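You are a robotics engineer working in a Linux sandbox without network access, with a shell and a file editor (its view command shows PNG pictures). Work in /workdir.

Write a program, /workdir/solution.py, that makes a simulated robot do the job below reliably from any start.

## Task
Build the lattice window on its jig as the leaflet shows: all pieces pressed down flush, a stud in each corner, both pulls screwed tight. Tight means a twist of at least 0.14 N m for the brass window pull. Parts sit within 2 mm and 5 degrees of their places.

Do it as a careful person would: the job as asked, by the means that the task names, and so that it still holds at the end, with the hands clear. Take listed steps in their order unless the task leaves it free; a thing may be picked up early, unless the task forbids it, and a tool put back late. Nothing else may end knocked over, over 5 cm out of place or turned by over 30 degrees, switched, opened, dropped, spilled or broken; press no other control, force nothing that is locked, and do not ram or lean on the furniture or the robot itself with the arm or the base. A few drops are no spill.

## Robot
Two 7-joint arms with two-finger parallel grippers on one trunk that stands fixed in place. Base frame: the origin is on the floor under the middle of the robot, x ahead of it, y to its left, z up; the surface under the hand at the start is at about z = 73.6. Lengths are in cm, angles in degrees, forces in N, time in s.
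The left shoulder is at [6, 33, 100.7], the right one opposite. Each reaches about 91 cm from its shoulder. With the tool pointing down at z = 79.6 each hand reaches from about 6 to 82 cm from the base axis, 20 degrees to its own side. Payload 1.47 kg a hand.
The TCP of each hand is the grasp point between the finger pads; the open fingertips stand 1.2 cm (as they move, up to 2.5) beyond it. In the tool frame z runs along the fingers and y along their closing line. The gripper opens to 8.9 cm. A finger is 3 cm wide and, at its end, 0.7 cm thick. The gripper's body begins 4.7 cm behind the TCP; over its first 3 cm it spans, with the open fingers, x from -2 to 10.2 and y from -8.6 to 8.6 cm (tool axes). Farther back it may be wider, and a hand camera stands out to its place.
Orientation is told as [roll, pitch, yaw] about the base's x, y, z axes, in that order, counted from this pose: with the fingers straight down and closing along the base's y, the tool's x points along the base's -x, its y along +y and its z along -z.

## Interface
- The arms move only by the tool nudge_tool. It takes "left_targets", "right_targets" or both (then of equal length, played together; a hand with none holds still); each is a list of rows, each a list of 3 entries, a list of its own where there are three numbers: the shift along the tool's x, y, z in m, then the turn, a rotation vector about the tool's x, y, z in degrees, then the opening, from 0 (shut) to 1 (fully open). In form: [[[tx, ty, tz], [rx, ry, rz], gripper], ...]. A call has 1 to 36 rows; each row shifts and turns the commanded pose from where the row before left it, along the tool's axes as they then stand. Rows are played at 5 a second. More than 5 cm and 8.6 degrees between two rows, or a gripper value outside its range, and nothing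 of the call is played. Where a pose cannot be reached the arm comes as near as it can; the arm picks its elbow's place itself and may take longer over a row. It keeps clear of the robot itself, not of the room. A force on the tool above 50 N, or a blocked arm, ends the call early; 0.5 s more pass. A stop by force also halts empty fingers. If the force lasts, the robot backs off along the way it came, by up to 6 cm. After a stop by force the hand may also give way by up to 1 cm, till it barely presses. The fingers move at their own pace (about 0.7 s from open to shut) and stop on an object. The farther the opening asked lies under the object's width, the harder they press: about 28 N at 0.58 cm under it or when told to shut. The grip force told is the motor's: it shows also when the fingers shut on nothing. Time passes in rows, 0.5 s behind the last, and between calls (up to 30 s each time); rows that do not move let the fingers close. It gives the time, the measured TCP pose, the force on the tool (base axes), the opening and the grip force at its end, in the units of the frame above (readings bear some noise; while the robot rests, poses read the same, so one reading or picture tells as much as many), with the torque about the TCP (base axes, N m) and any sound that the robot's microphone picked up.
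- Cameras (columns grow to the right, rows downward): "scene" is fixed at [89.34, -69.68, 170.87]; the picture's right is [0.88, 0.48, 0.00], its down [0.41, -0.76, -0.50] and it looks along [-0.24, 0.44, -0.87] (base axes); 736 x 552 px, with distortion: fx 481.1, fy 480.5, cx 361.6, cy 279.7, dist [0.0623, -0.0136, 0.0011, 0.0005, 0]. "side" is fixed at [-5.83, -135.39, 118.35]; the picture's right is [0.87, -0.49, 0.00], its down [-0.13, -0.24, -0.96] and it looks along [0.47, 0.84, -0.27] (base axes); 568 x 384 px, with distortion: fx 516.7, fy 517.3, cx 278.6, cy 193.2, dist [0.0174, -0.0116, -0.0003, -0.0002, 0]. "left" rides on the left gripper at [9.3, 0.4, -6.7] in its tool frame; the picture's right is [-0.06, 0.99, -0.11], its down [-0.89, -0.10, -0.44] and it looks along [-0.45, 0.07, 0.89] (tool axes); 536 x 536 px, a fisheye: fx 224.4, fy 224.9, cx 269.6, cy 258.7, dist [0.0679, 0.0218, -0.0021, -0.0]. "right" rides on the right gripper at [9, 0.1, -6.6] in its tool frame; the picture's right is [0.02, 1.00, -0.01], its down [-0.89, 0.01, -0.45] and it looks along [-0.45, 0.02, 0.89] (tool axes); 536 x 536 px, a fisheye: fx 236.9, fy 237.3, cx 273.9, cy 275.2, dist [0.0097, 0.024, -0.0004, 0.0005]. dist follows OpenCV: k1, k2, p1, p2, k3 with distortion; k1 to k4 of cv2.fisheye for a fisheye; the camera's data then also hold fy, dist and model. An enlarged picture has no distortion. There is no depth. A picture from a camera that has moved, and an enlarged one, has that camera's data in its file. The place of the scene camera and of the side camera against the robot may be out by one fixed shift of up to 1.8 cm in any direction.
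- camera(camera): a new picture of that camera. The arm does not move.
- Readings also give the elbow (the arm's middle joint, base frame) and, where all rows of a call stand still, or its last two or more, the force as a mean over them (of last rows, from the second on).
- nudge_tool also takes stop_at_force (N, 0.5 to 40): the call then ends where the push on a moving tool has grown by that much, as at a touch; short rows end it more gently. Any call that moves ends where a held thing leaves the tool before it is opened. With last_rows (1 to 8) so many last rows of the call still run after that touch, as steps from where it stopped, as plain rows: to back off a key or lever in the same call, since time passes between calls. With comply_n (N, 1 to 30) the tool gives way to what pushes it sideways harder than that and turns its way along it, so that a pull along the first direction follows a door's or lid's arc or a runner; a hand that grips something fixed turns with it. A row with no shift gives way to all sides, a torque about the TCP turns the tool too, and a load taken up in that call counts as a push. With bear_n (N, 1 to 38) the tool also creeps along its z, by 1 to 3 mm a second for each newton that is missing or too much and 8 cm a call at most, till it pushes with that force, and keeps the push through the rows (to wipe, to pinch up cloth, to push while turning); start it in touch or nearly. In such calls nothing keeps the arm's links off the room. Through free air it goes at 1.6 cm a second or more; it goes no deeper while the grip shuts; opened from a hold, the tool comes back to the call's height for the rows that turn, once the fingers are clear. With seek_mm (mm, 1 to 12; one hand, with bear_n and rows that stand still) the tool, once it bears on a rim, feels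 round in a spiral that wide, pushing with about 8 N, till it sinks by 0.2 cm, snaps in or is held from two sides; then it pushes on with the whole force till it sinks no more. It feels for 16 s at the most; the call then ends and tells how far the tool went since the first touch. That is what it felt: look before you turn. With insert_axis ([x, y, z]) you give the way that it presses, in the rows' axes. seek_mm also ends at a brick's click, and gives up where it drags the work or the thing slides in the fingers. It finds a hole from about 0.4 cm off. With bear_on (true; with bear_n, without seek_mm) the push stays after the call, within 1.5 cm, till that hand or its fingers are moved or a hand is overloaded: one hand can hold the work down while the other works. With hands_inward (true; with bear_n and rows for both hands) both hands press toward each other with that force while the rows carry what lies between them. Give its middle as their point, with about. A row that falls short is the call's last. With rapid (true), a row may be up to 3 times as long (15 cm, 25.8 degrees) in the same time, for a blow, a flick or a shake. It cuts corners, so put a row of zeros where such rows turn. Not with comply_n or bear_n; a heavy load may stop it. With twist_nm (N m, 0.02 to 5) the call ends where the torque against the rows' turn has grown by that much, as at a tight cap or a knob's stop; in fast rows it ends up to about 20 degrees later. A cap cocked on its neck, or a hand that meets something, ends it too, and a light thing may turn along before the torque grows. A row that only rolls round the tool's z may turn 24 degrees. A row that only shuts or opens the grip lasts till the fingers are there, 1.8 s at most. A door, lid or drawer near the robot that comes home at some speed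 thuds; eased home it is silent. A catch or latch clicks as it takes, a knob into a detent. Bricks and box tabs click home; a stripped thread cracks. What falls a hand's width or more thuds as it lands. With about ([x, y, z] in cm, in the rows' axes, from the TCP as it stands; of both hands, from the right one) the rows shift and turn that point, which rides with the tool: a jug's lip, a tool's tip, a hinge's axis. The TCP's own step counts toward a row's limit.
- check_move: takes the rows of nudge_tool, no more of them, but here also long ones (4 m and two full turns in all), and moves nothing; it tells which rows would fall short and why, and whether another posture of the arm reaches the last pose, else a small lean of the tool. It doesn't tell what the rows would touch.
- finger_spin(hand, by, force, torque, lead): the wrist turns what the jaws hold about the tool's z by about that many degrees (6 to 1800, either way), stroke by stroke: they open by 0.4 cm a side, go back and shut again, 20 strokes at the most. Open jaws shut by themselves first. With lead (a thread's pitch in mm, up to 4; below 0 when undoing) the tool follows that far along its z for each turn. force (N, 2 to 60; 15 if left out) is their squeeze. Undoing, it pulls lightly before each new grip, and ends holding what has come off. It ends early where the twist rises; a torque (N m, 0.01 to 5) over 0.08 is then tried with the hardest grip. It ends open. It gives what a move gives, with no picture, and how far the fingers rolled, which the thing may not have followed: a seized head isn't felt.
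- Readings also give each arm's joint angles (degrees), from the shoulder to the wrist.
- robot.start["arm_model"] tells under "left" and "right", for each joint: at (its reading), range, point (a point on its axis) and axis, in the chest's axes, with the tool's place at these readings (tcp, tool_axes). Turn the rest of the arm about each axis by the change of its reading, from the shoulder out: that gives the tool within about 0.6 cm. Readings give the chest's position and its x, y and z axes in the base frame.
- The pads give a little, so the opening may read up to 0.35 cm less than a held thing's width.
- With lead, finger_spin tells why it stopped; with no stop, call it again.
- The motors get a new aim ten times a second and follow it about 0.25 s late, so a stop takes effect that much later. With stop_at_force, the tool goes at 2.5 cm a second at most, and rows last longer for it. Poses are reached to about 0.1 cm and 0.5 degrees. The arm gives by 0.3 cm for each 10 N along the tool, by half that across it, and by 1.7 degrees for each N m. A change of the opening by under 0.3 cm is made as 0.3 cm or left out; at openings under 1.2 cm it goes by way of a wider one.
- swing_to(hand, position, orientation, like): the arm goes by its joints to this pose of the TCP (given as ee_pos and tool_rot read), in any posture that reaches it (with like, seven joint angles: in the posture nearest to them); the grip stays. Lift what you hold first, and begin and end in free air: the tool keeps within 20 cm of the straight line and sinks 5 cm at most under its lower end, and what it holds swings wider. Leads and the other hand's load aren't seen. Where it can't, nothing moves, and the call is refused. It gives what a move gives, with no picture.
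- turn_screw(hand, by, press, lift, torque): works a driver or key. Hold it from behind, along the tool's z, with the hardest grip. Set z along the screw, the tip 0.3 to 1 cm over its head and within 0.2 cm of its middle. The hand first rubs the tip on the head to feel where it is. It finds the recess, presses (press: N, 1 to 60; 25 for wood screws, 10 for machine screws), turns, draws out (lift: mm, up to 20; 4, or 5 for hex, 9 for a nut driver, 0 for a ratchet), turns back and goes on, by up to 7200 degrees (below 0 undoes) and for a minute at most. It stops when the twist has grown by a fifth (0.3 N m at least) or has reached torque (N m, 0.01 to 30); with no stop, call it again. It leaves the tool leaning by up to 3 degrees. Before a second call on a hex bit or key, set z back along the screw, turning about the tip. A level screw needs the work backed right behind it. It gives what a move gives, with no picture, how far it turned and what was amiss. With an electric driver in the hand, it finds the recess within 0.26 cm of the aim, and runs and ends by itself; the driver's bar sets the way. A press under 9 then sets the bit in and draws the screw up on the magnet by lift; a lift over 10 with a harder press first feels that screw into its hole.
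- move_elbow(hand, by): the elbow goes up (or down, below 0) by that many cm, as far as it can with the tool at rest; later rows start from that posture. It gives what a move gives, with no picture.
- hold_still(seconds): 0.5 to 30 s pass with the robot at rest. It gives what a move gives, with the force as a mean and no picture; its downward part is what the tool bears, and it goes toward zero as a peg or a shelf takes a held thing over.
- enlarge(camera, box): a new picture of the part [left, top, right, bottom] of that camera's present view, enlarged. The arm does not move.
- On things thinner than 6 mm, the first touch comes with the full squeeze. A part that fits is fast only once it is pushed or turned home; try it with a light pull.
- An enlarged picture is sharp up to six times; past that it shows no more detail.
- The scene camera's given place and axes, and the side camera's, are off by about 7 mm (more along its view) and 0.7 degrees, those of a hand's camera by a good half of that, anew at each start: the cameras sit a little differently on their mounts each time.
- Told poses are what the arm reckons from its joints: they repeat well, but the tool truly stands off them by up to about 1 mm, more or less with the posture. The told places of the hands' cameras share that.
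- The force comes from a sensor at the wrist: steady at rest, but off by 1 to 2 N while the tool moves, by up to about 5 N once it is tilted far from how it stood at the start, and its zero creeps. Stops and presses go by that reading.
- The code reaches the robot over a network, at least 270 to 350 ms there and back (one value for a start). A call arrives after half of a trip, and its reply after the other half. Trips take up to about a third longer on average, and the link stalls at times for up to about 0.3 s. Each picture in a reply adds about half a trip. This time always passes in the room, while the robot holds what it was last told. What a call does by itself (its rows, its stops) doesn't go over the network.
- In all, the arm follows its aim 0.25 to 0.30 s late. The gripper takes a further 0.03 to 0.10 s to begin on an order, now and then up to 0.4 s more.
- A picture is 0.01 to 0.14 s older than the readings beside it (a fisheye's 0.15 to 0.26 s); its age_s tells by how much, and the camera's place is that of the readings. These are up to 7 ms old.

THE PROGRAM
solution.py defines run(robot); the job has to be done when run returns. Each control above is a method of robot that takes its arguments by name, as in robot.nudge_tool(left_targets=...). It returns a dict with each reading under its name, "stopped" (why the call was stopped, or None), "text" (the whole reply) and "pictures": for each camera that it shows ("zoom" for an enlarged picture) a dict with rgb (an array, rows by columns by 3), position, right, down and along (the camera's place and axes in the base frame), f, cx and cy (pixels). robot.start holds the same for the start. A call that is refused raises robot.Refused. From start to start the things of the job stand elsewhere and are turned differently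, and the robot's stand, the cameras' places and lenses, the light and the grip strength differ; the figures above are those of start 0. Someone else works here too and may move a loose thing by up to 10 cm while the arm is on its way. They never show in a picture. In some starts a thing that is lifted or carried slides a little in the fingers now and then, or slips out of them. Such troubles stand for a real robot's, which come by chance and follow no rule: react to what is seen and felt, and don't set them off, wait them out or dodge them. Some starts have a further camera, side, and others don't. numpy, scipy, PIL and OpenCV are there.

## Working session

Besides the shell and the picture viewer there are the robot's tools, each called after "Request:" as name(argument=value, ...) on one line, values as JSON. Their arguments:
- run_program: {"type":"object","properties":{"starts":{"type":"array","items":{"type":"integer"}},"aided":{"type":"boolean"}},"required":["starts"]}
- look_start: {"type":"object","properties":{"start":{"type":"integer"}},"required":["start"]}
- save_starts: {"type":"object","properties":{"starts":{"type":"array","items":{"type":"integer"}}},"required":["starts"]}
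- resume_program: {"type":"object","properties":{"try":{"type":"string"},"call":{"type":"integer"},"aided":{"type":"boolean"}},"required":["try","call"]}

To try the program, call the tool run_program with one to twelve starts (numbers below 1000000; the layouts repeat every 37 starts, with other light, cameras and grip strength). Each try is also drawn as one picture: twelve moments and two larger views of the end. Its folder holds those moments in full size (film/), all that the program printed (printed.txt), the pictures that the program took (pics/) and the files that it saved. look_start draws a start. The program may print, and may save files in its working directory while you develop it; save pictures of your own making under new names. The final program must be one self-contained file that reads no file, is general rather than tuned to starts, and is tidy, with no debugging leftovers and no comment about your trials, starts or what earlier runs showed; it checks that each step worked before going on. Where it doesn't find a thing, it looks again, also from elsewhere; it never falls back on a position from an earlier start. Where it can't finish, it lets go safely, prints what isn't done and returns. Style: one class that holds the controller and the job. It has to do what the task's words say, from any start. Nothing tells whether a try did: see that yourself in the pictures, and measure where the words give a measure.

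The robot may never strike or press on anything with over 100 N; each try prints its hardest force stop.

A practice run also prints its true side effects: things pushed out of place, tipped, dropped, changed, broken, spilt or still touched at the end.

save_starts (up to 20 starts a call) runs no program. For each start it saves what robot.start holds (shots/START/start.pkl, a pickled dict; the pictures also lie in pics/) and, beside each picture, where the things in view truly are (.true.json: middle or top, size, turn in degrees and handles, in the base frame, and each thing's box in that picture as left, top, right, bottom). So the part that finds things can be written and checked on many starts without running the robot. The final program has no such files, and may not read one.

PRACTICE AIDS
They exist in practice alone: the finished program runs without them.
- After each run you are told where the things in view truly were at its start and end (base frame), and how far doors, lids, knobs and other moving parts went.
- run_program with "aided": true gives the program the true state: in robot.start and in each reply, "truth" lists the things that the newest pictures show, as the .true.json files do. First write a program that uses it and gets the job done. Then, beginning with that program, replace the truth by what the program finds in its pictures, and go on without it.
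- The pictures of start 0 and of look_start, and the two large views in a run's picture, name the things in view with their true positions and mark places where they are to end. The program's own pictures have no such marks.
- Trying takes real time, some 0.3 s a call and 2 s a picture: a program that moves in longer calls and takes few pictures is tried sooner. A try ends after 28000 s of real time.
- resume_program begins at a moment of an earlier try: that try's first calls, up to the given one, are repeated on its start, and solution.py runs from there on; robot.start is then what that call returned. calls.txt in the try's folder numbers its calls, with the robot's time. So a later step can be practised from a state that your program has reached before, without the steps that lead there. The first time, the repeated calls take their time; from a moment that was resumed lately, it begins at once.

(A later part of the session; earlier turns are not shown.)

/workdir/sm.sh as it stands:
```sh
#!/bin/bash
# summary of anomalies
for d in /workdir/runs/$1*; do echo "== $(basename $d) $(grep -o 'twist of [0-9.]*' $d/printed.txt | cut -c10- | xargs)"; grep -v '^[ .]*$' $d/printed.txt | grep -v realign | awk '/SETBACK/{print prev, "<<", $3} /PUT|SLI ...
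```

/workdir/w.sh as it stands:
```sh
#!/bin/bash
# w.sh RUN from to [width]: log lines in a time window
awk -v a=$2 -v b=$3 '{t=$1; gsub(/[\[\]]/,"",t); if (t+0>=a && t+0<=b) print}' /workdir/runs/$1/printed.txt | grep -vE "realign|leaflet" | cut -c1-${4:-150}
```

```bash
cd /workdir && sed -n 80,88p runs/064_start148/printed.txt | cut -c1-190; grep -h -B6 "SOUGHT.*the force" runs/05[0-9]_*/printed.txt runs/06[0-9]_*/printed.txt | grep "plan\|take\|hand\|SOUGHT" | cut -c1-150 | head -40; grep -h "SOUGHT" runs/05[3-9]_*/printed.txt runs/06[0-9]_*/printed.txt | wc -l
```

```text
[657] plan short lattice bar 0.28 [ 0.  -8.8  0. ] 0
[657] take short lattice bar right [2.3  0.   0.75] 0 2.8
[672]   closed  1.19 [-0.03 -0.01 -0.08]
[678]   in hand [-0.24 -0.    0.  ] [0.   0.   0.07] 1.0
[678]   jig seen [0.02 0.01 0.01] [-0.14 -0.01 -0.  ] 0.7
[694]   SOUGHT [0.04 0.01 1.01] [-0.07  0.04  0.89]  the force [-0.8  0.4 -0.4]
[701]   SOUGHT [-0.07  0.04  0.89] [-0.4  -0.01 -0.11]  it sank a [0.2 0.3 0.6]
[701]   lowered left -0.11 [-0.4  -0.01] [0.6, -0.4, 0.9] None
[719] plan short lattice bar 0.68 [0.  8.8 0. ] 0
[657] plan short lattice bar 0.28 [ 0.  -8.8  0. ] 0
[657] take short lattice bar right [2.3  0.   0.75] 0 2.8
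[678]   in hand [-0.24 -0.    0.  ] [0.   0.   0.07] 1.0
[694]   SOUGHT [0.04 0.01 1.01] [-0.07  0.04  0.89]  the force [-0.8  0.4 -0.4]
313
```

Request:
run_program(starts=[160,161,162,163,164,165,166,167,168,169,170,171])

```text
start 160: the program ran to its end; ended at 1707 s after 756 calls; force stops 0; side effects: none; picture: runs/065_start160/film.png
truly, at the start (base frame, cm): long frame piece middle [65.4, -41.3, 75.3], turned -9.0 degrees; long frame piece middle [65.2, -12.5, 75.3], turned -179.0 degrees; long lattice bar middle [65.9, -35.9, 75.3], turned 178.0 degrees; long lattice bar middle [60.2, -47.4, 75.3], turned -5.0 degrees; long lattice bar middle [60.8, 31.8, 75.3], turned 1.0 degrees; short frame piece middle [57.6, 49.3, 75.3], turned 178.0 degrees; short frame piece middle [59.0, -17.7, 75.3], turned 0.0 degrees; short lattice bar middle [62.7, -23.1, 75.3], turned 2.0 degrees; short lattice bar middle [61.8, 42.3, 75.3], turned -172.0 degrees; short lattice bar middle [58.5, -31.5, 75.3], turned 0.0 degrees; short lattice bar middle [63.1, 36.9, 75.3], turned 180.0 degrees; short lattice bar middle [72.6, 27.9, 75.3], turned -174.0 degrees; iron corner stud middle [52.3, 21.9, 75.8], turned 128.0 degrees; iron corner stud middle [44.0, 9.3, 75.8], turned -106.0 degrees; iron corner stud middle [53.6, 3.7, 75.8], turned -76.0 degrees; iron corner stud middle [59.9, -27.3, 75.8], turned -95.0 degrees
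truly, at the end (base frame, cm): long frame piece middle [56.6, 7.1, 76.5], turned 91.0 degrees; long frame piece middle [76.2, 7.3, 76.5], turned 91.0 degrees; long lattice bar middle [66.4, 7.2, 76.5], turned -89.0 degrees; long lattice bar middle [61.8, 7.1, 76.5], turned 91.0 degrees; long lattice bar middle [71.0, 7.2, 76.5], turned -89.0 degrees; short frame piece middle [66.3, 21.0, 76.5], turned -179.0 degrees; short frame piece middle [66.6, -6.6, 76.5], turned 0.0 degrees; short lattice bar middle [66.4, 2.8, 76.5], turned 1.0 degrees; short lattice bar middle [66.3, 16.0, 76.5], turned -179.0 degrees; short lattice bar middle [66.5, -1.6, 76.5], turned 1.0 degrees; short lattice bar middle [66.3, 11.6, 76.5], turned -179.0 degrees; short lattice bar middle [66.4, 7.2, 76.5], turned -179.0 degrees; iron corner stud middle [76.1, 21.1, 77.2], turned 115.0 degrees; iron corner stud middle [56.5, 20.8, 77.2], turned -99.0 degrees; iron corner stud middle [76.4, -6.5, 77.2], turned -82.0 degrees; iron corner stud middle [56.8, -6.7, 77.2], turned -73.0 degrees
0.04 [0.1, -0.3, 0.6] None
The window is built.
                                                                                                                                                                                                                                                                                                                                                                                                                                                                                                                                                                                                                                                                                                                                                                                                                                                                                                                                                                                                                                                                                                                                                                                                                                                                                                                  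                                                                                                                                                                                                                                                                                                                                                                                                                                                                                                                                                                                                                                                                                                                                                                                                                                                                                                                                                                                                                                                                                                                                                                                                                                .

start 161: the program ran to its end; ended at 1845 s after 847 calls; force stops 0; side effects: none; picture: runs/065_start161/film.png
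truly, at the start (base frame, cm): long frame piece middle [66.4, 35.4, 74.3], turned 2.0 degrees; long frame piece middle [60.8, 22.8, 74.3], turned 5.0 degrees; long lattice bar middle [73.5, -47.0, 74.3], turned -171.0 degrees; long lattice bar middle [72.7, -32.4, 74.3], turned 175.0 degrees; long lattice bar middle [61.9, 49.5, 74.3], turned 22.0 degrees; short frame piece middle [63.7, -56.4, 74.3], turned -23.0 degrees; short frame piece middle [58.9, 29.6, 74.3], turned -3.0 degrees; short lattice bar middle [67.4, -26.5, 74.3], turned 3.0 degrees; short lattice bar middle [66.3, -36.4, 74.3], turned -5.0 degrees; short lattice bar middle [78.2, -41.0, 74.3], turned -1.0 degrees; short lattice bar middle [66.4, 17.6, 74.3], turned 11.0 degrees; short lattice bar middle [67.9, -19.7, 74.3], turned -177.0 degrees; iron corner stud middle [46.6, -2.9, 74.9], turned -34.0 degrees; iron corner stud middle [55.0, 10.8, 74.9], turned 98.0 degrees; iron corner stud middle [48.4, 16.4, 74.9], turned 93.0 degrees; iron corner stud middle [50.2, -20.2, 74.9], turned -16.0 degrees
truly, at the end (base frame, cm): long frame piece middle [79.0, 0.0, 75.5], turned -85.0 degrees; long frame piece middle [59.4, -1.7, 75.5], turned -85.0 degrees; long lattice bar middle [64.6, -1.2, 75.5], turned -85.0 degrees; long lattice bar middle [69.2, -0.8, 75.5], turned -85.0 degrees; long lattice bar middle [73.8, -0.4, 75.5], turned -85.0 degrees; short frame piece middle [70.4, -14.5, 75.5], turned 5.0 degrees; short frame piece middle [68.0, 12.9, 75.5], turned 5.0 degrees; short lattice bar middle [69.6, -5.2, 75.5], turned 5.0 degrees; short lattice bar middle [69.9, -9.6, 75.5], turned 5.0 degrees; short lattice bar middle [68.8, 3.6, 75.5], turned 5.0 degrees; short lattice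 bar middle [68.4, 8.0, 75.5], turned 5.0 degrees; short lattice bar middle [69.2, -0.8, 75.5], turned -175.0 degrees; iron corner stud middle [58.2, 12.1, 76.3], turned -16.0 degrees; iron corner stud middle [80.2, -13.7, 76.3], turned 118.0 degrees; iron corner stud middle [77.8, 13.8, 76.3], turned 98.0 degrees; iron corner stud middle [60.6, -15.4, 76.3], turned -8.0 degrees
ealign [-0.2  -0.04 -0.21]
The window is built.
                                                                                                                                                                                                                                                                                                                                                                                                                                                                                                                                                                                                                                                                                                                                                                                                                                                                                                                                                                                                                                                                                                                                                                                                                                                                                                                                                                                                                                                                                                                                                                                                                                                                                                                                                                                                                                                                                                                                                                                                                                                  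                                                                                                                                                                                                                                                                                                                                                                                                                                                                                                .

start 162: the program ran to its end; ended at 1972 s after 915 calls; force stops 0; side effects: none; picture: runs/065_start162/film.png
truly, at the start (base frame, cm): long frame piece middle [63.4, -18.9, 74.4], turned -167.0 degrees; long frame piece middle [59.8, 27.2, 74.4], turned -6.0 degrees; long lattice bar middle [61.4, -53.7, 74.4], turned 166.0 degrees; long lattice bar middle [60.6, -39.5, 74.4], turned 173.0 degrees; long lattice bar middle [60.4, 49.5, 74.4], turned -170.0 degrees; short frame piece middle [72.9, -33.2, 74.4], turned -171.0 degrees; short frame piece middle [66.1, -29.5, 74.4], turned -172.0 degrees; short lattice bar middle [67.5, 34.2, 74.4], turned -173.0 degrees; short lattice bar middle [59.7, 21.4, 74.4], turned -174.0 degrees; short lattice bar middle [70.4, -23.6, 74.4], turned 1.0 degrees; short lattice bar middle [63.8, 38.2, 74.4], turned -177.0 degrees; short lattice bar middle [63.9, -47.0, 74.4], turned 2.0 degrees; iron corner stud middle [48.2, -14.5, 75.0], turned -79.0 degrees; iron corner stud middle [66.0, -14.3, 75.0], turned 40.0 degrees; iron corner stud middle [43.9, -5.7, 75.0], turned 161.0 degrees; iron corner stud middle [51.2, 5.2, 75.0], turned -155.0 degrees
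truly, at the end (base frame, cm): long frame piece middle [55.1, 2.3, 75.6], turned -88.0 degrees; long frame piece middle [74.7, 3.1, 75.6], turned -88.0 degrees; long lattice bar middle [65.0, 2.7, 75.6], turned -88.0 degrees; long lattice bar middle [60.4, 2.5, 75.6], turned -88.0 degrees; long lattice bar middle [69.5, 2.9, 75.6], turned 92.0 degrees; short frame piece middle [65.5, -11.1, 75.6], turned -178.0 degrees; short frame piece middle [64.4, 16.5, 75.6], turned -178.0 degrees; short lattice bar middle [64.7, 7.1, 75.6], turned -178.0 degrees; short lattice bar middle [64.9, 2.7, 75.6], turned -178.0 degrees; short lattice bar middle [65.1, -1.7, 75.6], turned 2.0 degrees; short lattice bar middle [64.6, 11.5, 75.6], turned -178.0 degrees; short lattice bar middle [65.3, -6.1, 75.6], turned 2.0 degrees; iron corner stud middle [75.3, -10.7, 76.4], turned 171.0 degrees; iron corner stud middle [55.7, -11.5, 76.4], turned -58.0 degrees; iron corner stud middle [74.2, 16.8, 76.4], turned 137.0 degrees; iron corner stud middle [54.6, 16.1, 76.4], turned -114.0 degrees
.03 [-1.3, -0.9, 1.5] None
The window is built.
                                                                                                                                                                                                                                                                                                                                                                                                                                                                                                                                                                                                                                                                                                                                                                                                                                                                                                                                                                                                                                                                                                                                                                                                                                                                                                         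                                                                                                                                                                                                                                                                                                                                                                                                                                                                                                                                                                                                                                                                                                                                                                                                                                                                                                                                                                                                                                                                                                                                                                                                                                         .

start 163: the program ran to its end; ended at 1578 s after 766 calls; force stops 0; side effects: none; picture: runs/065_start163/film.png
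truly, at the start (base frame, cm): long frame piece middle [58.3, -64.8, 74.7], turned 1.0 degrees; long frame piece middle [56.7, 35.2, 74.7], turned 171.0 degrees; long lattice bar middle [59.4, 17.0, 74.7], turned 1.0 degrees; long lattice bar middle [58.1, 21.3, 74.7], turned -1.0 degrees; long lattice bar middle [52.7, -70.4, 74.7], turned -173.0 degrees; short frame piece middle [55.7, -33.8, 74.7], turned 1.0 degrees; short frame piece middle [58.5, -42.0, 74.7], turned -2.0 degrees; short lattice bar middle [61.3, -49.9, 74.7], turned -1.0 degrees; short lattice bar middle [54.2, 6.2, 74.7], turned 175.0 degrees; short lattice bar middle [54.6, -54.0, 74.7], turned -7.0 degrees; short lattice bar middle [51.5, -58.3, 74.7], turned -11.0 degrees; short lattice bar middle [59.7, 12.2, 74.7], turned -177.0 degrees; iron corner stud middle [42.0, 17.5, 75.3], turned 144.0 degrees; iron corner stud middle [38.7, -18.8, 75.3], turned 17.0 degrees; iron corner stud middle [39.0, -36.1, 75.3], turned -41.0 degrees; iron corner stud middle [47.3, -18.6, 75.3], turned -59.0 degrees
truly, at the end (base frame, cm): long frame piece middle [70.5, -15.8, 75.9], turned 86.0 degrees; long frame piece middle [50.9, -14.5, 75.9], turned 86.0 degrees; long lattice bar middle [65.3, -15.4, 75.9], turned 86.0 degrees; long lattice bar middle [56.1, -14.8, 75.9], turned -94.0 degrees; long lattice bar middle [60.7, -15.1, 75.9], turned -94.0 degrees; short frame piece middle [61.5, -1.4, 75.9], turned -4.0 degrees; short frame piece middle [59.8, -28.9, 75.9], turned -4.0 degrees; short lattice bar middle [60.7, -15.1, 75.9], turned -4.0 degrees; short lattice bar middle [61.0, -10.8, 75.9], turned 176.0 degrees; short lattice bar middle [60.4, -19.5, 75.9], turned -4.0 degrees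; short lattice bar middle [60.1, -23.9, 75.9], turned -4.0 degrees; short lattice bar middle [61.2, -6.3, 75.9], turned 176.0 degrees; iron corner stud middle [51.8, -0.7, 76.7], turned 129.0 degrees; iron corner stud middle [69.6, -29.6, 76.7], turned 22.0 degrees; iron corner stud middle [50.0, -28.2, 76.7], turned -29.0 degrees; iron corner stud middle [71.4, -2.0, 76.7], turned -76.0 degrees
.02 [-1.4, -1.7, 0.8] None
The window is built.
                                                                                                                                                                                                                                                                                                                                                                                                                                                                                                                                                                                                                                                                                                                                                                                                                                                                                                                                                                                                                                                                                                                                                                                                                                                                                                                                                                                                                                                                                                                                                                                                                                                                                                                                                                                                                                                                                                                                                                                                                                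                                                                                                                                                                                                                                                                                                                                                                                                                                                                                                                  .

start 164: the program ran to its end; ended at 1741 s after 836 calls; force stops 0; side effects: none; picture: runs/065_start164/film.png
truly, at the start (base frame, cm): long frame piece middle [68.4, 25.3, 75.2], turned 0.0 degrees; long frame piece middle [64.5, 30.4, 75.2], turned 0.0 degrees; long lattice bar middle [49.9, -31.6, 75.2], turned 91.0 degrees; long lattice bar middle [67.7, -45.4, 75.2], turned -167.0 degrees; long lattice bar middle [69.8, -24.8, 75.2], turned -169.0 degrees; short frame piece middle [66.5, -19.5, 75.2], turned 16.0 degrees; short frame piece middle [68.1, -39.5, 75.2], turned -174.0 degrees; short lattice bar middle [67.4, 34.4, 75.2], turned 2.0 degrees; short lattice bar middle [80.9, -29.4, 75.2], turned 9.0 degrees; short lattice bar middle [69.4, -56.1, 75.2], turned 178.0 degrees; short lattice bar middle [71.6, 53.2, 75.2], turned -160.0 degrees; short lattice bar middle [67.9, 39.7, 75.2], turned -2.0 degrees; iron corner stud middle [47.7, -5.1, 75.8], turned 117.0 degrees; iron corner stud middle [53.8, -15.5, 75.8], turned -175.0 degrees; iron corner stud middle [49.9, 25.2, 75.8], turned 76.0 degrees; iron corner stud middle [68.2, -34.6, 75.8], turned -39.0 degrees
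truly, at the end (base frame, cm): long frame piece middle [60.3, 3.6, 76.4], turned -88.0 degrees; long frame piece middle [80.0, 4.3, 76.4], turned -88.0 degrees; long lattice bar middle [65.6, 3.8, 76.4], turned 92.0 degrees; long lattice bar middle [70.2, 3.9, 76.4], turned -88.0 degrees; long lattice bar middle [74.8, 4.1, 76.4], turned -88.0 degrees; short frame piece middle [69.6, 17.7, 76.4], turned 2.0 degrees; short frame piece middle [70.7, -9.8, 76.4], turned -178.0 degrees; short lattice bar middle [70.1, 3.9, 76.4], turned 2.0 degrees; short lattice bar middle [70.3, -0.5, 76.4], turned 2.0 degrees; short lattice bar middle [70.5, -4.9, 76.4], turned -178.0 degrees; short lattice bar middle [70.0, 8.3, 76.4], turned -178.0 degrees; short lattice bar middle [69.8, 12.7, 76.4], turned 2.0 degrees; iron corner stud middle [79.4, 18.1, 77.2], turned 151.0 degrees; iron corner stud middle [59.8, 17.3, 77.2], turned -150.0 degrees; iron corner stud middle [80.5, -9.5, 77.2], turned 29.0 degrees; iron corner stud middle [60.9, -10.2, 77.2], turned -43.0 degrees
.01 [-0.4, -0.5, 1.1] None
The window is built.
                                                                                                                                                                                                                                                                                                                                                                                                                                                                                                                                                                                                                                                                                                                                                                                                                                                                                                                                                                                                                                                                                                                                                                                                                                                                                                                  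                                                                                                                                                                                                                                                                                                                                                                                                                                                                                                                                                                                                                                                                                                                                                                                                                                                                                                                                                                                                                                                                                                                                                                                                                                .

start 165: the program ran to its end; ended at 1593 s after 757 calls; force stops 0; side effects: none; picture: runs/065_start165/film.png
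truly, at the start (base frame, cm): long frame piece middle [61.5, 7.9, 74.4], turned -3.0 degrees; long frame piece middle [66.4, 32.0, 74.4], turned -4.0 degrees; long lattice bar middle [58.0, -65.6, 74.4], turned -9.0 degrees; long lattice bar middle [64.1, 17.3, 74.4], turned 169.0 degrees; long lattice bar middle [72.5, 42.2, 74.4], turned 12.0 degrees; short frame piece middle [77.2, -51.7, 74.4], turned -11.0 degrees; short frame piece middle [64.5, -40.9, 74.4], turned 178.0 degrees; short lattice bar middle [62.7, -36.1, 74.4], turned 173.0 degrees; short lattice bar middle [59.6, -46.5, 74.4], turned 6.0 degrees; short lattice bar middle [63.9, 22.7, 74.4], turned 163.0 degrees; short lattice bar middle [57.8, -30.5, 74.4], turned 170.0 degrees; short lattice bar middle [61.6, -57.6, 74.4], turned 14.0 degrees; iron corner stud middle [46.0, -11.7, 75.0], turned 21.0 degrees; iron corner stud middle [48.6, -36.5, 75.0], turned -22.0 degrees; iron corner stud middle [43.9, -15.7, 75.0], turned 42.0 degrees; iron corner stud middle [45.9, -40.2, 75.0], turned -77.0 degrees
truly, at the end (base frame, cm): long frame piece middle [76.6, -11.6, 75.6], turned 88.0 degrees; long frame piece middle [57.0, -10.9, 75.6], turned -92.0 degrees; long lattice bar middle [71.4, -11.4, 75.6], turned -92.0 degrees; long lattice bar middle [62.2, -11.1, 75.6], turned 88.0 degrees; long lattice bar middle [66.8, -11.2, 75.6], turned -92.0 degrees; short frame piece middle [67.3, 2.5, 75.6], turned -2.0 degrees; short frame piece middle [66.4, -25.0, 75.6], turned 178.0 degrees; short lattice bar middle [66.8, -11.2, 75.6], turned 178.0 degrees; short lattice bar middle [66.7, -15.6, 75.6], turned -2.0 degrees; short lattice bar middle [67.1, -2.4, 75.6], turned 178.0 degrees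; short lattice bar middle [66.9, -6.8, 75.6], turned 178.0 degrees; short lattice bar middle [66.5, -20.0, 75.6], turned -2.0 degrees; iron corner stud middle [77.1, 2.2, 76.4], turned 171.0 degrees; iron corner stud middle [56.5, -24.7, 76.4], turned -11.0 degrees; iron corner stud middle [57.5, 2.9, 76.4], turned 61.0 degrees; iron corner stud middle [76.2, -25.3, 76.4], turned -45.0 degrees
ealign [-0.07 -0.19  0.21]
The window is built.
                                                                                                                                                                                                                                                                                                                                                                                                                                                                                                                                                                                                                                                                                                                                                                                                                                                                                                                                                                                                                                                                                                                                                                                                                                                                                                                                                                                                                                                                                                                                                                                                                                                                                                                                                                                                                                                                                                                                                                                                                                  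                                                                                                                                                                                                                                                                                                                                                                                                                                                                                                                .

start 166: the program ran to its end; ended at 1610 s after 728 calls; force stops 0; side effects: none; picture: runs/065_start166/film.png
truly, at the start (base frame, cm): long frame piece middle [58.3, -35.4, 75.8], turned 179.0 degrees; long frame piece middle [61.8, 25.0, 75.8], turned -4.0 degrees; long lattice bar middle [63.9, 30.9, 75.8], turned 2.0 degrees; long lattice bar middle [65.4, -27.5, 75.8], turned -6.0 degrees; long lattice bar middle [68.8, 49.8, 75.8], turned 34.0 degrees; short frame piece middle [54.8, -41.1, 75.8], turned -175.0 degrees; short frame piece middle [67.1, 35.4, 75.8], turned 177.0 degrees; short lattice bar middle [63.7, -31.6, 75.8], turned 0.0 degrees; short lattice bar middle [57.1, 19.6, 75.8], turned -173.0 degrees; short lattice bar middle [65.8, -18.9, 75.8], turned 4.0 degrees; short lattice bar middle [69.8, -54.0, 75.8], turned -2.0 degrees; short lattice bar middle [59.0, -47.2, 75.8], turned 9.0 degrees; iron corner stud middle [44.9, -6.3, 76.4], turned 67.0 degrees; iron corner stud middle [51.5, -21.0, 76.4], turned -79.0 degrees; iron corner stud middle [44.1, -13.2, 76.4], turned -140.0 degrees; iron corner stud middle [43.4, 11.5, 76.4], turned -79.0 degrees
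truly, at the end (base frame, cm): long frame piece middle [76.6, -0.8, 77.0], turned -90.0 degrees; long frame piece middle [57.0, -0.7, 77.0], turned -90.0 degrees; long lattice bar middle [62.2, -0.7, 77.0], turned -90.0 degrees; long lattice bar middle [71.4, -0.8, 77.0], turned 90.0 degrees; long lattice bar middle [66.8, -0.7, 77.0], turned -90.0 degrees; short frame piece middle [66.8, -14.5, 77.0], turned 180.0 degrees; short frame piece middle [66.9, 13.1, 77.0], turned 179.0 degrees; short lattice bar middle [66.8, -0.7, 77.0], turned 0.0 degrees; short lattice bar middle [66.9, 8.1, 77.0], turned 180.0 degrees; short lattice bar middle [66.9, 3.7, 77.0], turned 0.0 degrees; short lattice bar middle [66.8, -9.5, 77.0], turned 0.0 degrees; short lattice bar middle [66.8, -5.1, 77.0], turned 0.0 degrees; iron corner stud middle [76.6, -14.6, 77.8], turned 81.0 degrees; iron corner stud middle [57.1, 13.1, 77.8], turned -45.0 degrees; iron corner stud middle [57.0, -14.5, 77.8], turned -148.0 degrees; iron corner stud middle [76.7, 13.0, 77.8], turned -64.0 degrees
0.02 [-0.3, 0.1, 1.6] None
The window is built.
                                                                                                                                                                                                                                                                                                                                                                                                                                                                                                                                                                                                                                                                                                                                                                                                                                                                                                                                                                                                                                                                                                                                                                                                                                                                                                              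                                                                                                                                                                                                                                                                                                                                                                                                                                                                                                                                                                                                                                                                                                                                                                                                                                                                                                                                                                                                                                                                                                                                                                                                                                    .

start 167: the program ran to its end; ended at 1712 s after 777 calls; force stops 0; side effects: none; picture: runs/065_start167/film.png
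truly, at the start (base frame, cm): long frame piece middle [60.8, 31.6, 74.5], turned -7.0 degrees; long frame piece middle [64.3, 50.9, 74.5], turned -180.0 degrees; long lattice bar middle [58.9, 62.1, 74.5], turned 12.0 degrees; long lattice bar middle [58.4, 45.2, 74.5], turned 3.0 degrees; long lattice bar middle [77.1, -37.6, 74.5], turned 177.0 degrees; short frame piece middle [50.2, -20.2, 74.5], turned -91.0 degrees; short frame piece middle [73.1, 42.0, 74.5], turned -166.0 degrees; short lattice bar middle [65.1, -21.8, 74.5], turned 6.0 degrees; short lattice bar middle [69.8, -25.6, 74.5], turned 11.0 degrees; short lattice bar middle [75.9, -47.6, 74.5], turned 4.0 degrees; short lattice bar middle [69.3, -31.6, 74.5], turned -1.0 degrees; short lattice bar middle [65.7, -16.8, 74.5], turned -5.0 degrees; iron corner stud middle [51.5, 37.1, 75.1], turned -22.0 degrees; iron corner stud middle [66.9, 27.2, 75.1], turned -63.0 degrees; iron corner stud middle [53.4, 4.0, 75.1], turned 177.0 degrees; iron corner stud middle [61.1, -11.2, 75.1], turned -6.0 degrees
truly, at the end (base frame, cm): long frame piece middle [57.4, 9.0, 75.7], turned -84.0 degrees; long frame piece middle [76.9, 10.9, 75.7], turned 96.0 degrees; long lattice bar middle [71.8, 10.4, 75.7], turned -84.0 degrees; long lattice bar middle [67.2, 9.9, 75.7], turned -84.0 degrees; long lattice bar middle [62.6, 9.5, 75.7], turned -84.0 degrees; short frame piece middle [68.5, -3.8, 75.7], turned 5.0 degrees; short frame piece middle [65.9, 23.7, 75.7], turned -174.0 degrees; short lattice bar middle [66.7, 14.3, 75.7], turned 6.0 degrees; short lattice bar middle [67.1, 10.0, 75.7], turned 6.0 degrees; short lattice bar middle [68.0, 1.2, 75.7], turned 6.0 degrees; short lattice bar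 middle [67.6, 5.6, 75.7], turned 6.0 degrees; short lattice bar middle [66.3, 18.7, 75.7], turned 6.0 degrees; iron corner stud middle [56.1, 22.7, 76.5], turned -30.0 degrees; iron corner stud middle [78.3, -2.8, 76.5], turned 1.0 degrees; iron corner stud middle [75.6, 24.6, 76.5], turned -180.0 degrees; iron corner stud middle [58.8, -4.7, 76.5], turned -4.0 degrees
ealign [ 0.34 -0.23  0.12]
The window is built.
                                                                                                                                                                                                                                                                                                                                                                                                                                                                                                                                                                                                                                                                                                                                                                                                                                                                                                                                                                                                                                                                                                                                                                                                                                                                                                                                                                                                                                                                                                                                                                                                                                                                                                                                                                                                                                                                                                                                                                                                                                                           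                                                                                                                                                                                                                                                                                                                                                                                                                                                                                       .

start 168: the program ran to its end; ended at 1772 s after 841 calls; force stops 0; side effects: none; picture: runs/065_start168/film.png
truly, at the start (base frame, cm): long frame piece middle [63.4, 25.0, 75.4], turned 8.0 degrees; long frame piece middle [62.2, 30.0, 75.4], turned 9.0 degrees; long lattice bar middle [68.1, -20.5, 75.4], turned -168.0 degrees; long lattice bar middle [76.9, -42.5, 75.4], turned -2.0 degrees; long lattice bar middle [62.5, 37.4, 75.4], turned -174.0 degrees; short frame piece middle [66.9, -14.0, 75.4], turned -3.0 degrees; short frame piece middle [56.4, 55.8, 75.4], turned 179.0 degrees; short lattice bar middle [69.1, -24.3, 75.4], turned 5.0 degrees; short lattice bar middle [75.2, -26.7, 75.4], turned 4.0 degrees; short lattice bar middle [67.5, -33.5, 75.4], turned 1.0 degrees; short lattice bar middle [68.6, -37.9, 75.4], turned 7.0 degrees; short lattice bar middle [60.8, 41.6, 75.4], turned -170.0 degrees; iron corner stud middle [43.2, 32.3, 76.0], turned 56.0 degrees; iron corner stud middle [49.8, -20.0, 76.0], turned 76.0 degrees; iron corner stud middle [47.5, -6.6, 76.0], turned -105.0 degrees; iron corner stud middle [52.7, 3.9, 76.0], turned -134.0 degrees
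truly, at the end (base frame, cm): long frame piece middle [77.4, 7.6, 76.6], turned -83.0 degrees; long frame piece middle [57.9, 5.2, 76.6], turned -83.0 degrees; long lattice bar middle [67.6, 6.4, 76.6], turned 97.0 degrees; long lattice bar middle [63.1, 5.9, 76.6], turned 97.0 degrees; long lattice bar middle [72.2, 7.0, 76.6], turned 97.0 degrees; short frame piece middle [69.3, -7.3, 76.6], turned 7.0 degrees; short frame piece middle [66.0, 20.1, 76.6], turned -173.0 degrees; short lattice bar middle [66.5, 15.2, 76.6], turned 7.0 degrees; short lattice bar middle [68.1, 2.1, 76.6], turned 7.0 degrees; short lattice bar middle [67.1, 10.8, 76.6], turned 7.0 degrees; short lattice bar middle [68.7, -2.3, 76.6], turned 7.0 degrees; short lattice bar middle [67.6, 6.4, 76.6], turned 7.0 degrees; iron corner stud middle [59.6, -8.4, 77.4], turned 19.0 degrees; iron corner stud middle [79.0, -6.1, 77.4], turned 85.0 degrees; iron corner stud middle [56.2, 18.9, 77.4], turned -114.0 degrees; iron corner stud middle [75.7, 21.3, 77.4], turned -176.0 degrees
0.01 [-0.9, 0.8, 1.8] None
The window is built.
                                                                                                                                                                                                                                                                                                                                                                                                                                                                                                                                                                                                                                                                                                                                                                                                                                                                                                                                                                                                                                                                                                                                                                                                                                                                                                                           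                                                                                                                                                                                                                                                                                                                                                                                                                                                                                                                                                                                                                                                                                                                                                                                                                                                                                                                                                                                                                                                                                                                                                                                                                       .

start 169: the program ran to its end; ended at 1867 s after 891 calls; force stops 0; side effects: none; picture: runs/065_start169/film.png
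truly, at the start (base frame, cm): long frame piece middle [55.0, -33.3, 75.0], turned 175.0 degrees; long frame piece middle [61.5, 27.4, 75.0], turned -14.0 degrees; long lattice bar middle [57.8, -38.9, 75.0], turned -3.0 degrees; long lattice bar middle [50.1, -41.4, 75.0], turned 176.0 degrees; long lattice bar middle [61.9, 22.2, 75.0], turned 161.0 degrees; short frame piece middle [54.4, -18.9, 75.0], turned 2.0 degrees; short frame piece middle [66.7, 51.8, 75.0], turned 135.0 degrees; short lattice bar middle [58.1, -29.4, 75.0], turned -7.0 degrees; short lattice bar middle [57.2, -23.5, 75.0], turned 4.0 degrees; short lattice bar middle [57.6, 43.5, 75.0], turned 171.0 degrees; short lattice bar middle [54.3, 35.8, 75.0], turned -177.0 degrees; short lattice bar middle [44.7, -54.7, 75.0], turned -58.0 degrees; iron corner stud middle [59.3, 18.5, 75.6], turned 31.0 degrees; iron corner stud middle [44.2, 23.9, 75.6], turned 40.0 degrees; iron corner stud middle [40.1, 24.7, 75.6], turned 159.0 degrees; iron corner stud middle [37.4, 2.6, 75.6], turned -170.0 degrees
truly, at the end (base frame, cm): long frame piece middle [49.6, 2.1, 76.2], turned -95.0 degrees; long frame piece middle [69.2, 0.5, 76.2], turned -95.0 degrees; long lattice bar middle [59.4, 1.3, 76.2], turned 85.0 degrees; long lattice bar middle [54.8, 1.7, 76.2], turned -95.0 degrees; long lattice bar middle [64.0, 0.9, 76.2], turned 85.0 degrees; short frame piece middle [58.3, -12.4, 76.2], turned -5.0 degrees; short frame piece middle [60.6, 15.0, 76.2], turned 175.0 degrees; short lattice bar middle [59.1, -3.1, 76.2], turned -5.0 degrees; short lattice bar middle [59.4, 1.3, 76.2], turned -5.0 degrees; short lattice bar middle [60.1, 10.1, 76.2], turned 175.0 degrees; short lattice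 bar middle [59.8, 5.7, 76.2], turned 175.0 degrees; short lattice bar middle [58.7, -7.5, 76.2], turned -5.0 degrees; iron corner stud middle [70.3, 14.2, 77.0], turned 97.0 degrees; iron corner stud middle [48.5, -11.6, 77.0], turned 5.0 degrees; iron corner stud middle [50.8, 15.9, 77.0], turned 148.0 degrees; iron corner stud middle [68.1, -13.2, 77.0], turned 95.0 degrees
-0.03 [0.2, 0.5, 0.7] None
The window is built.
                                                                                                                                                                                                                                                                                                                                                                                                                                                                                                                                                                                                                                                                                                                                                                                                                                                                                                                                                                                                                                                                                                                                                                                                                                                                                                                                                                                                                                                                                                                                                                                                                                                                                                                                                                                                                                                                                                                                                                                                                                                    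                                                                                                                                                                                                                                                                                                                                                                                                                                                                                              .

start 170: the program ran to its end; ended at 1662 s after 794 calls; force stops 0; side effects: none; picture: runs/065_start170/film.png
truly, at the start (base frame, cm): long frame piece middle [58.6, -38.5, 75.3], turned -179.0 degrees; long frame piece middle [59.3, 27.3, 75.3], turned 8.0 degrees; long lattice bar middle [57.6, 31.7, 75.3], turned 3.0 degrees; long lattice bar middle [71.8, -42.5, 75.3], turned -1.0 degrees; long lattice bar middle [58.9, 22.1, 75.3], turned -178.0 degrees; short frame piece middle [68.3, 53.0, 75.3], turned 173.0 degrees; short frame piece middle [63.9, -50.5, 75.3], turned -171.0 degrees; short lattice bar middle [62.1, -29.2, 75.3], turned 9.0 degrees; short lattice bar middle [58.4, -34.5, 75.3], turned 1.0 degrees; short lattice bar middle [60.1, -20.4, 75.3], turned 9.0 degrees; short lattice bar middle [59.0, 40.7, 75.3], turned 24.0 degrees; short lattice bar middle [53.2, -24.8, 75.3], turned -179.0 degrees; iron corner stud middle [39.2, -2.5, 75.8], turned -173.0 degrees; iron corner stud middle [47.9, -14.5, 75.8], turned 50.0 degrees; iron corner stud middle [40.3, 18.5, 75.8], turned -156.0 degrees; iron corner stud middle [63.0, -16.4, 75.8], turned -79.0 degrees
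truly, at the end (base frame, cm): long frame piece middle [71.0, 0.9, 76.5], turned -89.0 degrees; long frame piece middle [51.4, 0.7, 76.5], turned -89.0 degrees; long lattice bar middle [56.6, 0.7, 76.5], turned -89.0 degrees; long lattice bar middle [65.8, 0.8, 76.5], turned 91.0 degrees; long lattice bar middle [61.2, 0.8, 76.5], turned 91.0 degrees; short frame piece middle [61.1, 14.6, 76.5], turned -180.0 degrees; short frame piece middle [61.4, -13.0, 76.5], turned -179.0 degrees; short lattice bar middle [61.2, -3.6, 76.5], turned 1.0 degrees; short lattice bar middle [61.3, -8.0, 76.5], turned 1.0 degrees; short lattice bar middle [61.2, 5.2, 76.5], turned 1.0 degrees; short lattice bar middle [61.1, 9.6, 76.5], turned 1.0 degrees; short lattice bar middle [61.2, 0.8, 76.5], turned -179.0 degrees; iron corner stud middle [51.2, 14.5, 77.2], turned -140.0 degrees; iron corner stud middle [71.2, -12.9, 77.2], turned 25.0 degrees; iron corner stud middle [70.9, 14.7, 77.2], turned 9.0 degrees; iron corner stud middle [51.6, -13.1, 77.2], turned -149.0 degrees
0.02 [-1.0, 0.0, 1.0] None
The window is built.
                                                                                                                                                                                                                                                                                                                                                                                                                                                                                                                                                                                                                                                                                                                                                                                                                                                                                                                                                                                                                                                                                                                                                                                                                                                                                                                   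                                                                                                                                                                                                                                                                                                                                                                                                                                                                                                                                                                                                                                                                                                                                                                                                                                                                                                                                                                                                                                                                                                                                                                                                                               .

start 171: the program ran to its end; ended at 1719 s after 776 calls; force stops 0; side effects: none; picture: runs/065_start171/film.png
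truly, at the start (base frame, cm): long frame piece middle [56.6, -32.5, 75.3], turned -178.0 degrees; long frame piece middle [59.7, -55.2, 75.3], turned 168.0 degrees; long lattice bar middle [59.2, 14.0, 75.3], turned -6.0 degrees; long lattice bar middle [63.4, 32.4, 75.3], turned 0.0 degrees; long lattice bar middle [67.2, 40.9, 75.3], turned -1.0 degrees; short frame piece middle [64.4, 19.7, 75.3], turned -4.0 degrees; short frame piece middle [60.9, -47.9, 75.3], turned 178.0 degrees; short lattice bar middle [69.8, -22.7, 75.3], turned -3.0 degrees; short lattice bar middle [62.8, -39.1, 75.3], turned 2.0 degrees; short lattice bar middle [59.3, -28.0, 75.3], turned -3.0 degrees; short lattice bar middle [53.1, -43.2, 75.3], turned -175.0 degrees; short lattice bar middle [57.6, 25.9, 75.3], turned -8.0 degrees; iron corner stud middle [50.6, -2.9, 75.9], turned 67.0 degrees; iron corner stud middle [50.8, -16.9, 75.9], turned -66.0 degrees; iron corner stud middle [52.8, -36.5, 75.9], turned 43.0 degrees; iron corner stud middle [42.4, 1.8, 75.9], turned -149.0 degrees
truly, at the end (base frame, cm): long frame piece middle [54.6, -4.9, 76.5], turned -91.0 degrees; long frame piece middle [74.3, -5.3, 76.5], turned -91.0 degrees; long lattice bar middle [69.0, -5.2, 76.5], turned 89.0 degrees; long lattice bar middle [59.9, -5.0, 76.5], turned -91.0 degrees; long lattice bar middle [64.5, -5.1, 76.5], turned -91.0 degrees; short frame piece middle [64.8, 8.7, 76.5], turned -1.0 degrees; short frame piece middle [64.2, -18.9, 76.5], turned 179.0 degrees; short lattice bar middle [64.5, -0.7, 76.5], turned -1.0 degrees; short lattice bar middle [64.3, -9.5, 76.5], turned -1.0 degrees; short lattice bar middle [64.4, -5.1, 76.5], turned -1.0 degrees; short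 lattice bar middle [64.2, -13.9, 76.5], turned 179.0 degrees; short lattice bar middle [64.6, 3.7, 76.5], turned -1.0 degrees; iron corner stud middle [74.0, -19.1, 77.3], turned 79.0 degrees; iron corner stud middle [74.6, 8.5, 77.3], turned -86.0 degrees; iron corner stud middle [54.4, -18.7, 77.3], turned 62.0 degrees; iron corner stud middle [54.9, 8.9, 77.3], turned -152.0 degrees
ealign [-0.22 -0.02 -0.19]
The window is built.
                                                                                                                                                                                                                                                                                                                                                                                                                                                                                                                                                                                                                                                                                                                                                                                                                                                                                                                                                                                                                                                                                                                                                                                                                                                                                                                                                                                                                                                                                                                                                                                                                                                                                                                                                                                                                                                                                                                                                                                                                                          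                                                                                                                                                                                                                                                                                                                                                                                                                                                                                                        .
```

```bash
cd /workdir; ./sm.sh 065 | cut -c1-200 | head -120
```

```text
== 065_start160 0.36 0.34
[879]   SLID [-1.11 -0.02 -0.63] [ 0.09 -6.15 -0.43] 1.0
[883]   lowered left 2.72 [-0.83 -0.13] [0.2, 0.0, -0.1] None
[884]   SLID [0. 0. 0.] [-0.  0.  0.] 0.95
== 065_start161 0.40 0.30
[475]   lowered left 0.63 [ 0.03 -0.01] [0.8, 0.4, 0.5] None
[483]   lowered left 0.62 [ 0.04 -0.08] [0.6, 0.6, 0.6] None
[491]   lowered left 0.61 [ 0.06 -0.05] [0.7, 0.7, 0.3] None
[514]   press right [  4.6 -11.5   1.8] pitch 10.0 proud 0.65 [1.0, 0.4, 0.9] None
[514]   press right [  4.6 -11.5   1.8] pitch 10.0 proud 0.65 [1.0, 0.4, 0.9] None << 1
[549] LODGED long lattice bar [4.6 0. ] 0.95
[576]   press right [  4.6 -11.5   1.8] pitch 10.0 proud 0.65 [0.1, 0.1, 2.1] None
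== 065_start162 0.33 0.30
[1069]   STOP stopped in row 6 (left hand): the held thing left the tool; the commanded po << 1
[1150]   STOP stopped in row 6 (right hand): the held thing left the tool; the commanded p << 2
== 065_start163 0.24 0.43
[268]   ENDS 1.6073242
[590]   SLID [ 0.01 -0.07 -0.35] [ 0.22 -1.55  0.06] 1.0
[838]   SLID [-0.01  0.03  0.08] [-0.1  -0.04 -0.18] 1.0
== 065_start164 0.24 0.42
[1435]   seen [-0.1  -0.07  0.  ] [0. 0. 0.] 0.45 False << 1
== 065_start165 0.24 0.39
[428]   STOP stopped in row 6 (left hand): the held thing left the tool; the commanded pos << 1
== 065_start166 0.35 0.22
[191]   ENDS 27.43125
[191]   ENDS 27.43125 << 1
== 065_start167 0.24 0.30
[271]   ENDS 1.7747071
[307]   press left [-9.8 11.5  1.8] pitch 0.0 proud -0.29 [-0.1, -0.1, 0.3] None
[307]   press left [-9.8 11.5  1.8] pitch 0.0 proud -0.29 [-0.1, -0.1, 0.3] None << 1
[367] LODGED long frame piece [-9.8  0. ] 0.99
== 065_start168 0.31 0.49
[297]   SLID [-0.16  0.01 -0.91] [-0.01  4.07  0.05] 1.0
[346]   STOP stopped in row 5 (right hand): the held thing left the tool; the commanded po << 1
[436]   handed left None [1.79, [0.2, 0.1, -0.3], 1.2, [-0.1, 1.0, 1.2]]
[650]   SLID [ 0.03  0.01 -0.47] [-0.02  3.09  0.06] 0.94
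[696]   STOP stopped in row 10 (left hand): the held thing left the tool; the commanded po << 1
[1024]   handed right None [1.2, [1.6, -2.1, -0.1], 1.79, [-1.2, 2.9, 3.0]]
[1046]   SLID [ 0.  0. -0.] [-0. -0.  0.] 0.8
== 065_start169 0.25 0.24
[215] survey missing [('stud', 1)] views 7
[472]   lowered left 0.62 [ 0.05 -0.05] [0.2, -1.1, 0.5] None
[482]   lowered left 0.65 [ 0.02 -0.04] [0.6, -1.0, 0.3] None
[490]   lowered left 0.74 [0.04 0.12] [0.5, -0.6, 0.5] None
[498]   press right [-4.6 11.5  1.8] pitch 0.0 proud 0.65 [0.1, -0.7, 1.0] None
[498]   press right [-4.6 11.5  1.8] pitch 0.0 proud 0.65 [0.1, -0.7, 1.0] None << 1
[541] LODGED long lattice bar [-4.6  0. ] 0.95
[551]   press left [-4.6 11.5  1.8] pitch 0.0 proud 0.59 [-0.1, 0.1, 1.3] None
== 065_start170 0.46 0.39
[468]   lowered left 0.61 [0.04 0.04] [-0.9, -0.1, -0.1] None
[728]   SLID [-0.07  0.   -0.02] [-0.02 -2.05  0.18] 1.0
[830]   SLID [ 0.13 -0.03 -0.16] [ 0.1  -3.11 -0.03] 1.0
[1031]   seen [ 0.45 -0.4   0.  ] [-0.  0. -0.] 0.0 False << 1
== 065_start171 0.36 0.36
[835]   STOP stopped in row 8 (right hand): the held thing left the tool; the commanded po << 1
```

```bash
cd /workdir; for s in 161:455:680 169:450:660 167:255:400; do IFS=: read a b c <<< "$s"; echo "=== $a"; grep "calibrated\|touch" runs/065_start$a/printed.txt | cut -c1-170; ./w.sh 065_start$a $b $c 170 | grep -v "elbow\|  wood\|realign"; done
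```

```text
=== 161
[40] touch 74.55 [74.58]
[42] calibrated right [69.13 -0.89 74.58] 4.6 [0.25 0.59 0.22] [-0.6  -0.09  0.65] 0.96
[70] touch 74.59 [74.58]
[71] calibrated left [69.15 -0.81 74.58] 5.05 [-0.18 -0.5   0.35] [-0.33  0.33 -0.07] 0.98
[459]   closed  1.2 [-0.05 -0.01 -0.04]
[466]   in hand [-0.02 -0.    0.  ] [ 0.   -0.   -1.48] 0.99
[466]   jig seen [ 0.03 -0.02  0.  ] [ 0.    0.08 -0.03] 0.84
[475]   lowered left 0.63 [ 0.03 -0.01] [0.8, 0.4, 0.5] None
[477]   in hand [0.12 0.   0.  ] [-0.   -0.    0.27] 1.0
[477]   jig seen [0.04 0.01 0.  ] [-0.    0.08 -0.01] 0.84
[483]   lowered left 0.62 [ 0.04 -0.08] [0.6, 0.6, 0.6] None
[485]   in hand [0.05 0.   0.  ] [-0.   -0.    0.49] 0.97
[485]   jig seen [0.05 0.01 0.01] [ 0.01  0.08 -0.02] 0.83
[491]   lowered left 0.61 [ 0.06 -0.05] [0.7, 0.7, 0.3] None
[500]   press left [ 4.6 11.5  1.8] pitch 10.0 proud 0.08 [1.0, 0.3, 0.2] None
[514]   press right [  4.6 -11.5   1.8] pitch 10.0 proud 0.65 [1.0, 0.4, 0.9] None
[515] SETBACK 1
[549] LODGED long lattice bar [4.6 0. ] 0.95
[559]   press left [ 4.6 11.5  1.8] pitch 10.0 proud 0.09 [1.5, -0.3, 1.3] None
[562]   press left [ 4.6 11.5  1.8] pitch 10.0 proud 0.07 [0.4, 0.7, 2.8] None
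[576]   press right [  4.6 -11.5   1.8] pitch 10.0 proud 0.65 [0.1, 0.1, 2.1] None
[587] inspect piece long lattice bar [73.82 -0.67 75.86] [0.24 0.08 0.24 0.06 0.93 0.57 0.35 0.24 0.7  0.34 0.43 0.45] -> 0 [-0.02  0.01  1.  ] view 72
[587] survey missing [] views 62
[587] plan long lattice bar 1.39 [4.6 0.  0. ] 0
[587] take long lattice bar left [2.2  0.   1.15] 29 2.8
[613]   closed  1.2 [-0.05  0.03 -0.01]
[617]   in hand [ 0. -0.  0.] [ 0.    0.   -0.05] 1.0
[617]   jig seen [0.04 0.02 0.02] [-0.02  0.08  0.  ] 0.84
[624]   lowered left -0.02 [0. 0.] [0.4, 1.0, 2.5] None
[650] plan short frame piece 0.28 [ 0.  13.8  0. ] 0
[650] take short frame piece left [-2.3   0.    0.75] 0 4.0
[668]   closed  2.39 [-0.03 -0.01 -0.02]
[674]   in hand [-0. -0.  0.] [ 0.   -0.    0.11] 1.0
[674]   jig seen [0.02 0.   0.02] [-0.01  0.02  0.09] 0.79
=== 169
[38] touch 75.46 [75.37]
[40] calibrated right [59.3   1.36 75.37] -4.67 [-0.04  0.14  0.78] [-0.4   0.01  0.04] 0.99
[68] touch 75.35 [75.37]
[70] calibrated left [59.42  1.37 75.37] -4.74 [-0.3   0.49 -0.24] [-0.74 -0.44  0.07] 0.99
[452]   seen [ 0.23  0.02 -0.  ] [-0.    0.01 -0.01] 0.94 0
[456]   closed  1.2 [ 0.07 -0.09 -0.01]
[464]   in hand [-0.16 -0.   -0.  ] [ 0.   -0.    0.01] 1.0
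[464]   jig seen [0.01 0.   0.02] [ 0.06 -0.03  0.03] 0.83
[472]   lowered left 0.62 [ 0.05 -0.05] [0.2, -1.1, 0.5] None
[474]   in hand [-0.16  0.   -0.  ] [-0.   -0.    0.01] 1.0
[474]   jig seen [ 0.06 -0.    0.01] [ 0.04 -0.02  0.01] 0.81
[482]   lowered left 0.65 [ 0.02 -0.04] [0.6, -1.0, 0.3] None
[484]   in hand [-0.16 -0.   -0.  ] [ 0.   -0.    0.01] 1.0
[484]   jig seen [ 0.03 -0.01  0.01] [ 0.04 -0.02  0.03] 0.81
[490]   lowered left 0.74 [0.04 0.12] [0.5, -0.6, 0.5] None
[498]   press right [-4.6 11.5  1.8] pitch 0.0 proud 0.65 [0.1, -0.7, 1.0] None
[499] SETBACK 1
[541] LODGED long lattice bar [-4.6  0. ] 0.95
[551]   press left [-4.6 11.5  1.8] pitch 0.0 proud 0.59 [-0.1, 0.1, 1.3] None
[563] inspect piece long lattice bar [54.83  2.03 76.72] [0.26 0.1  0.27 0.06 0.96 0.49 0.44 0.25 0.7  0.3  0.4  0.47] -> 0 [0.02 0.02 1.  ] view 81
[563] survey missing [] views 71
[563] plan long lattice bar 0.26 [0. 0. 0.] 0
[563] take long lattice bar left [-2.2   0.    0.45] 2 2.8
[582]   closed  1.2 [-0.01  0.01 -0.01]
[586]   in hand [-0.04  0.   -0.  ] [-0.    0.   -0.14] 1.0
[586]   jig seen [ 0.04 -0.01  0.02] [ 0.05  0.08 -0.01] 0.84
[592]   lowered left 0.02 [-0.01  0.01] [-0.2, 0.1, 2.3] None
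[614] plan long lattice bar 0.26 [-4.6  0.   0. ] 0
[614] take long lattice bar right [-2.2   0.    0.45] 0 2.8
[637]   closed  1.2 [ 0.01 -0.05 -0.04]
[644]   in hand [-0.03 -0.   -0.  ] [-0.   -0.    0.07] 1.0
[644]   jig seen [ 0.01 -0.03  0.  ] [ 0.08  0.07 -0.04] 0.83
[655]   lowered left 0.05 [ 0.03 -0.01] [-1.2, -1.7, 3.1] None
=== 167
[42] touch 74.82 [74.81]
[43] calibrated right [67.16  9.94 74.81] 5.49 [0.18 0.19 0.29] [ 0.1   0.12 -0.13] 0.98
[72] touch 75.07 [74.99]
[74] calibrated left [67.29  9.98 74.99] 5.74 [ 0.13 -0.22  0.01] [ 0.19  0.41 -0.22] 0.98
[256] inspect pull [49.02  0.83  3.62] [0. 0. 1.] 0.95 views 38 
[256] plan long frame piece 0.26 [-9.8  0.   0. ] 0
[256] take long frame piece left [-2.2   0.    0.45] 0 4.0
[271]   ENDS 1.7747071
[276]   closed  2.39 [-0.03  0.   -0.07]
[286]   in hand [-0.08  0.   -0.  ] [-0.   -0.    0.04] 0.98
[286]   jig seen [-0.22  0.03 -0.03] [-0.07  0.06 -0.06] 0.92
[294]   lowered left -0.08 [0.06 0.01] [0.3, 1.2, 0.6] None
[307]   press left [-9.8 11.5  1.8] pitch 0.0 proud -0.29 [-0.1, -0.1, 0.3] None
[308] SETBACK 1
[330]   UNWIND left [-141.7, 36.8, 122.4, 151.6, -44.9, 31.8, 15.2]
[367] LODGED long frame piece [-9.8  0. ] 0.99
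[388] survey missing [] views 44
[388] plan long frame piece 1.55 [9.8 0.  0. ] 0
[388] take long frame piece left [-2.2   0.    1.15] 28 4.0
```

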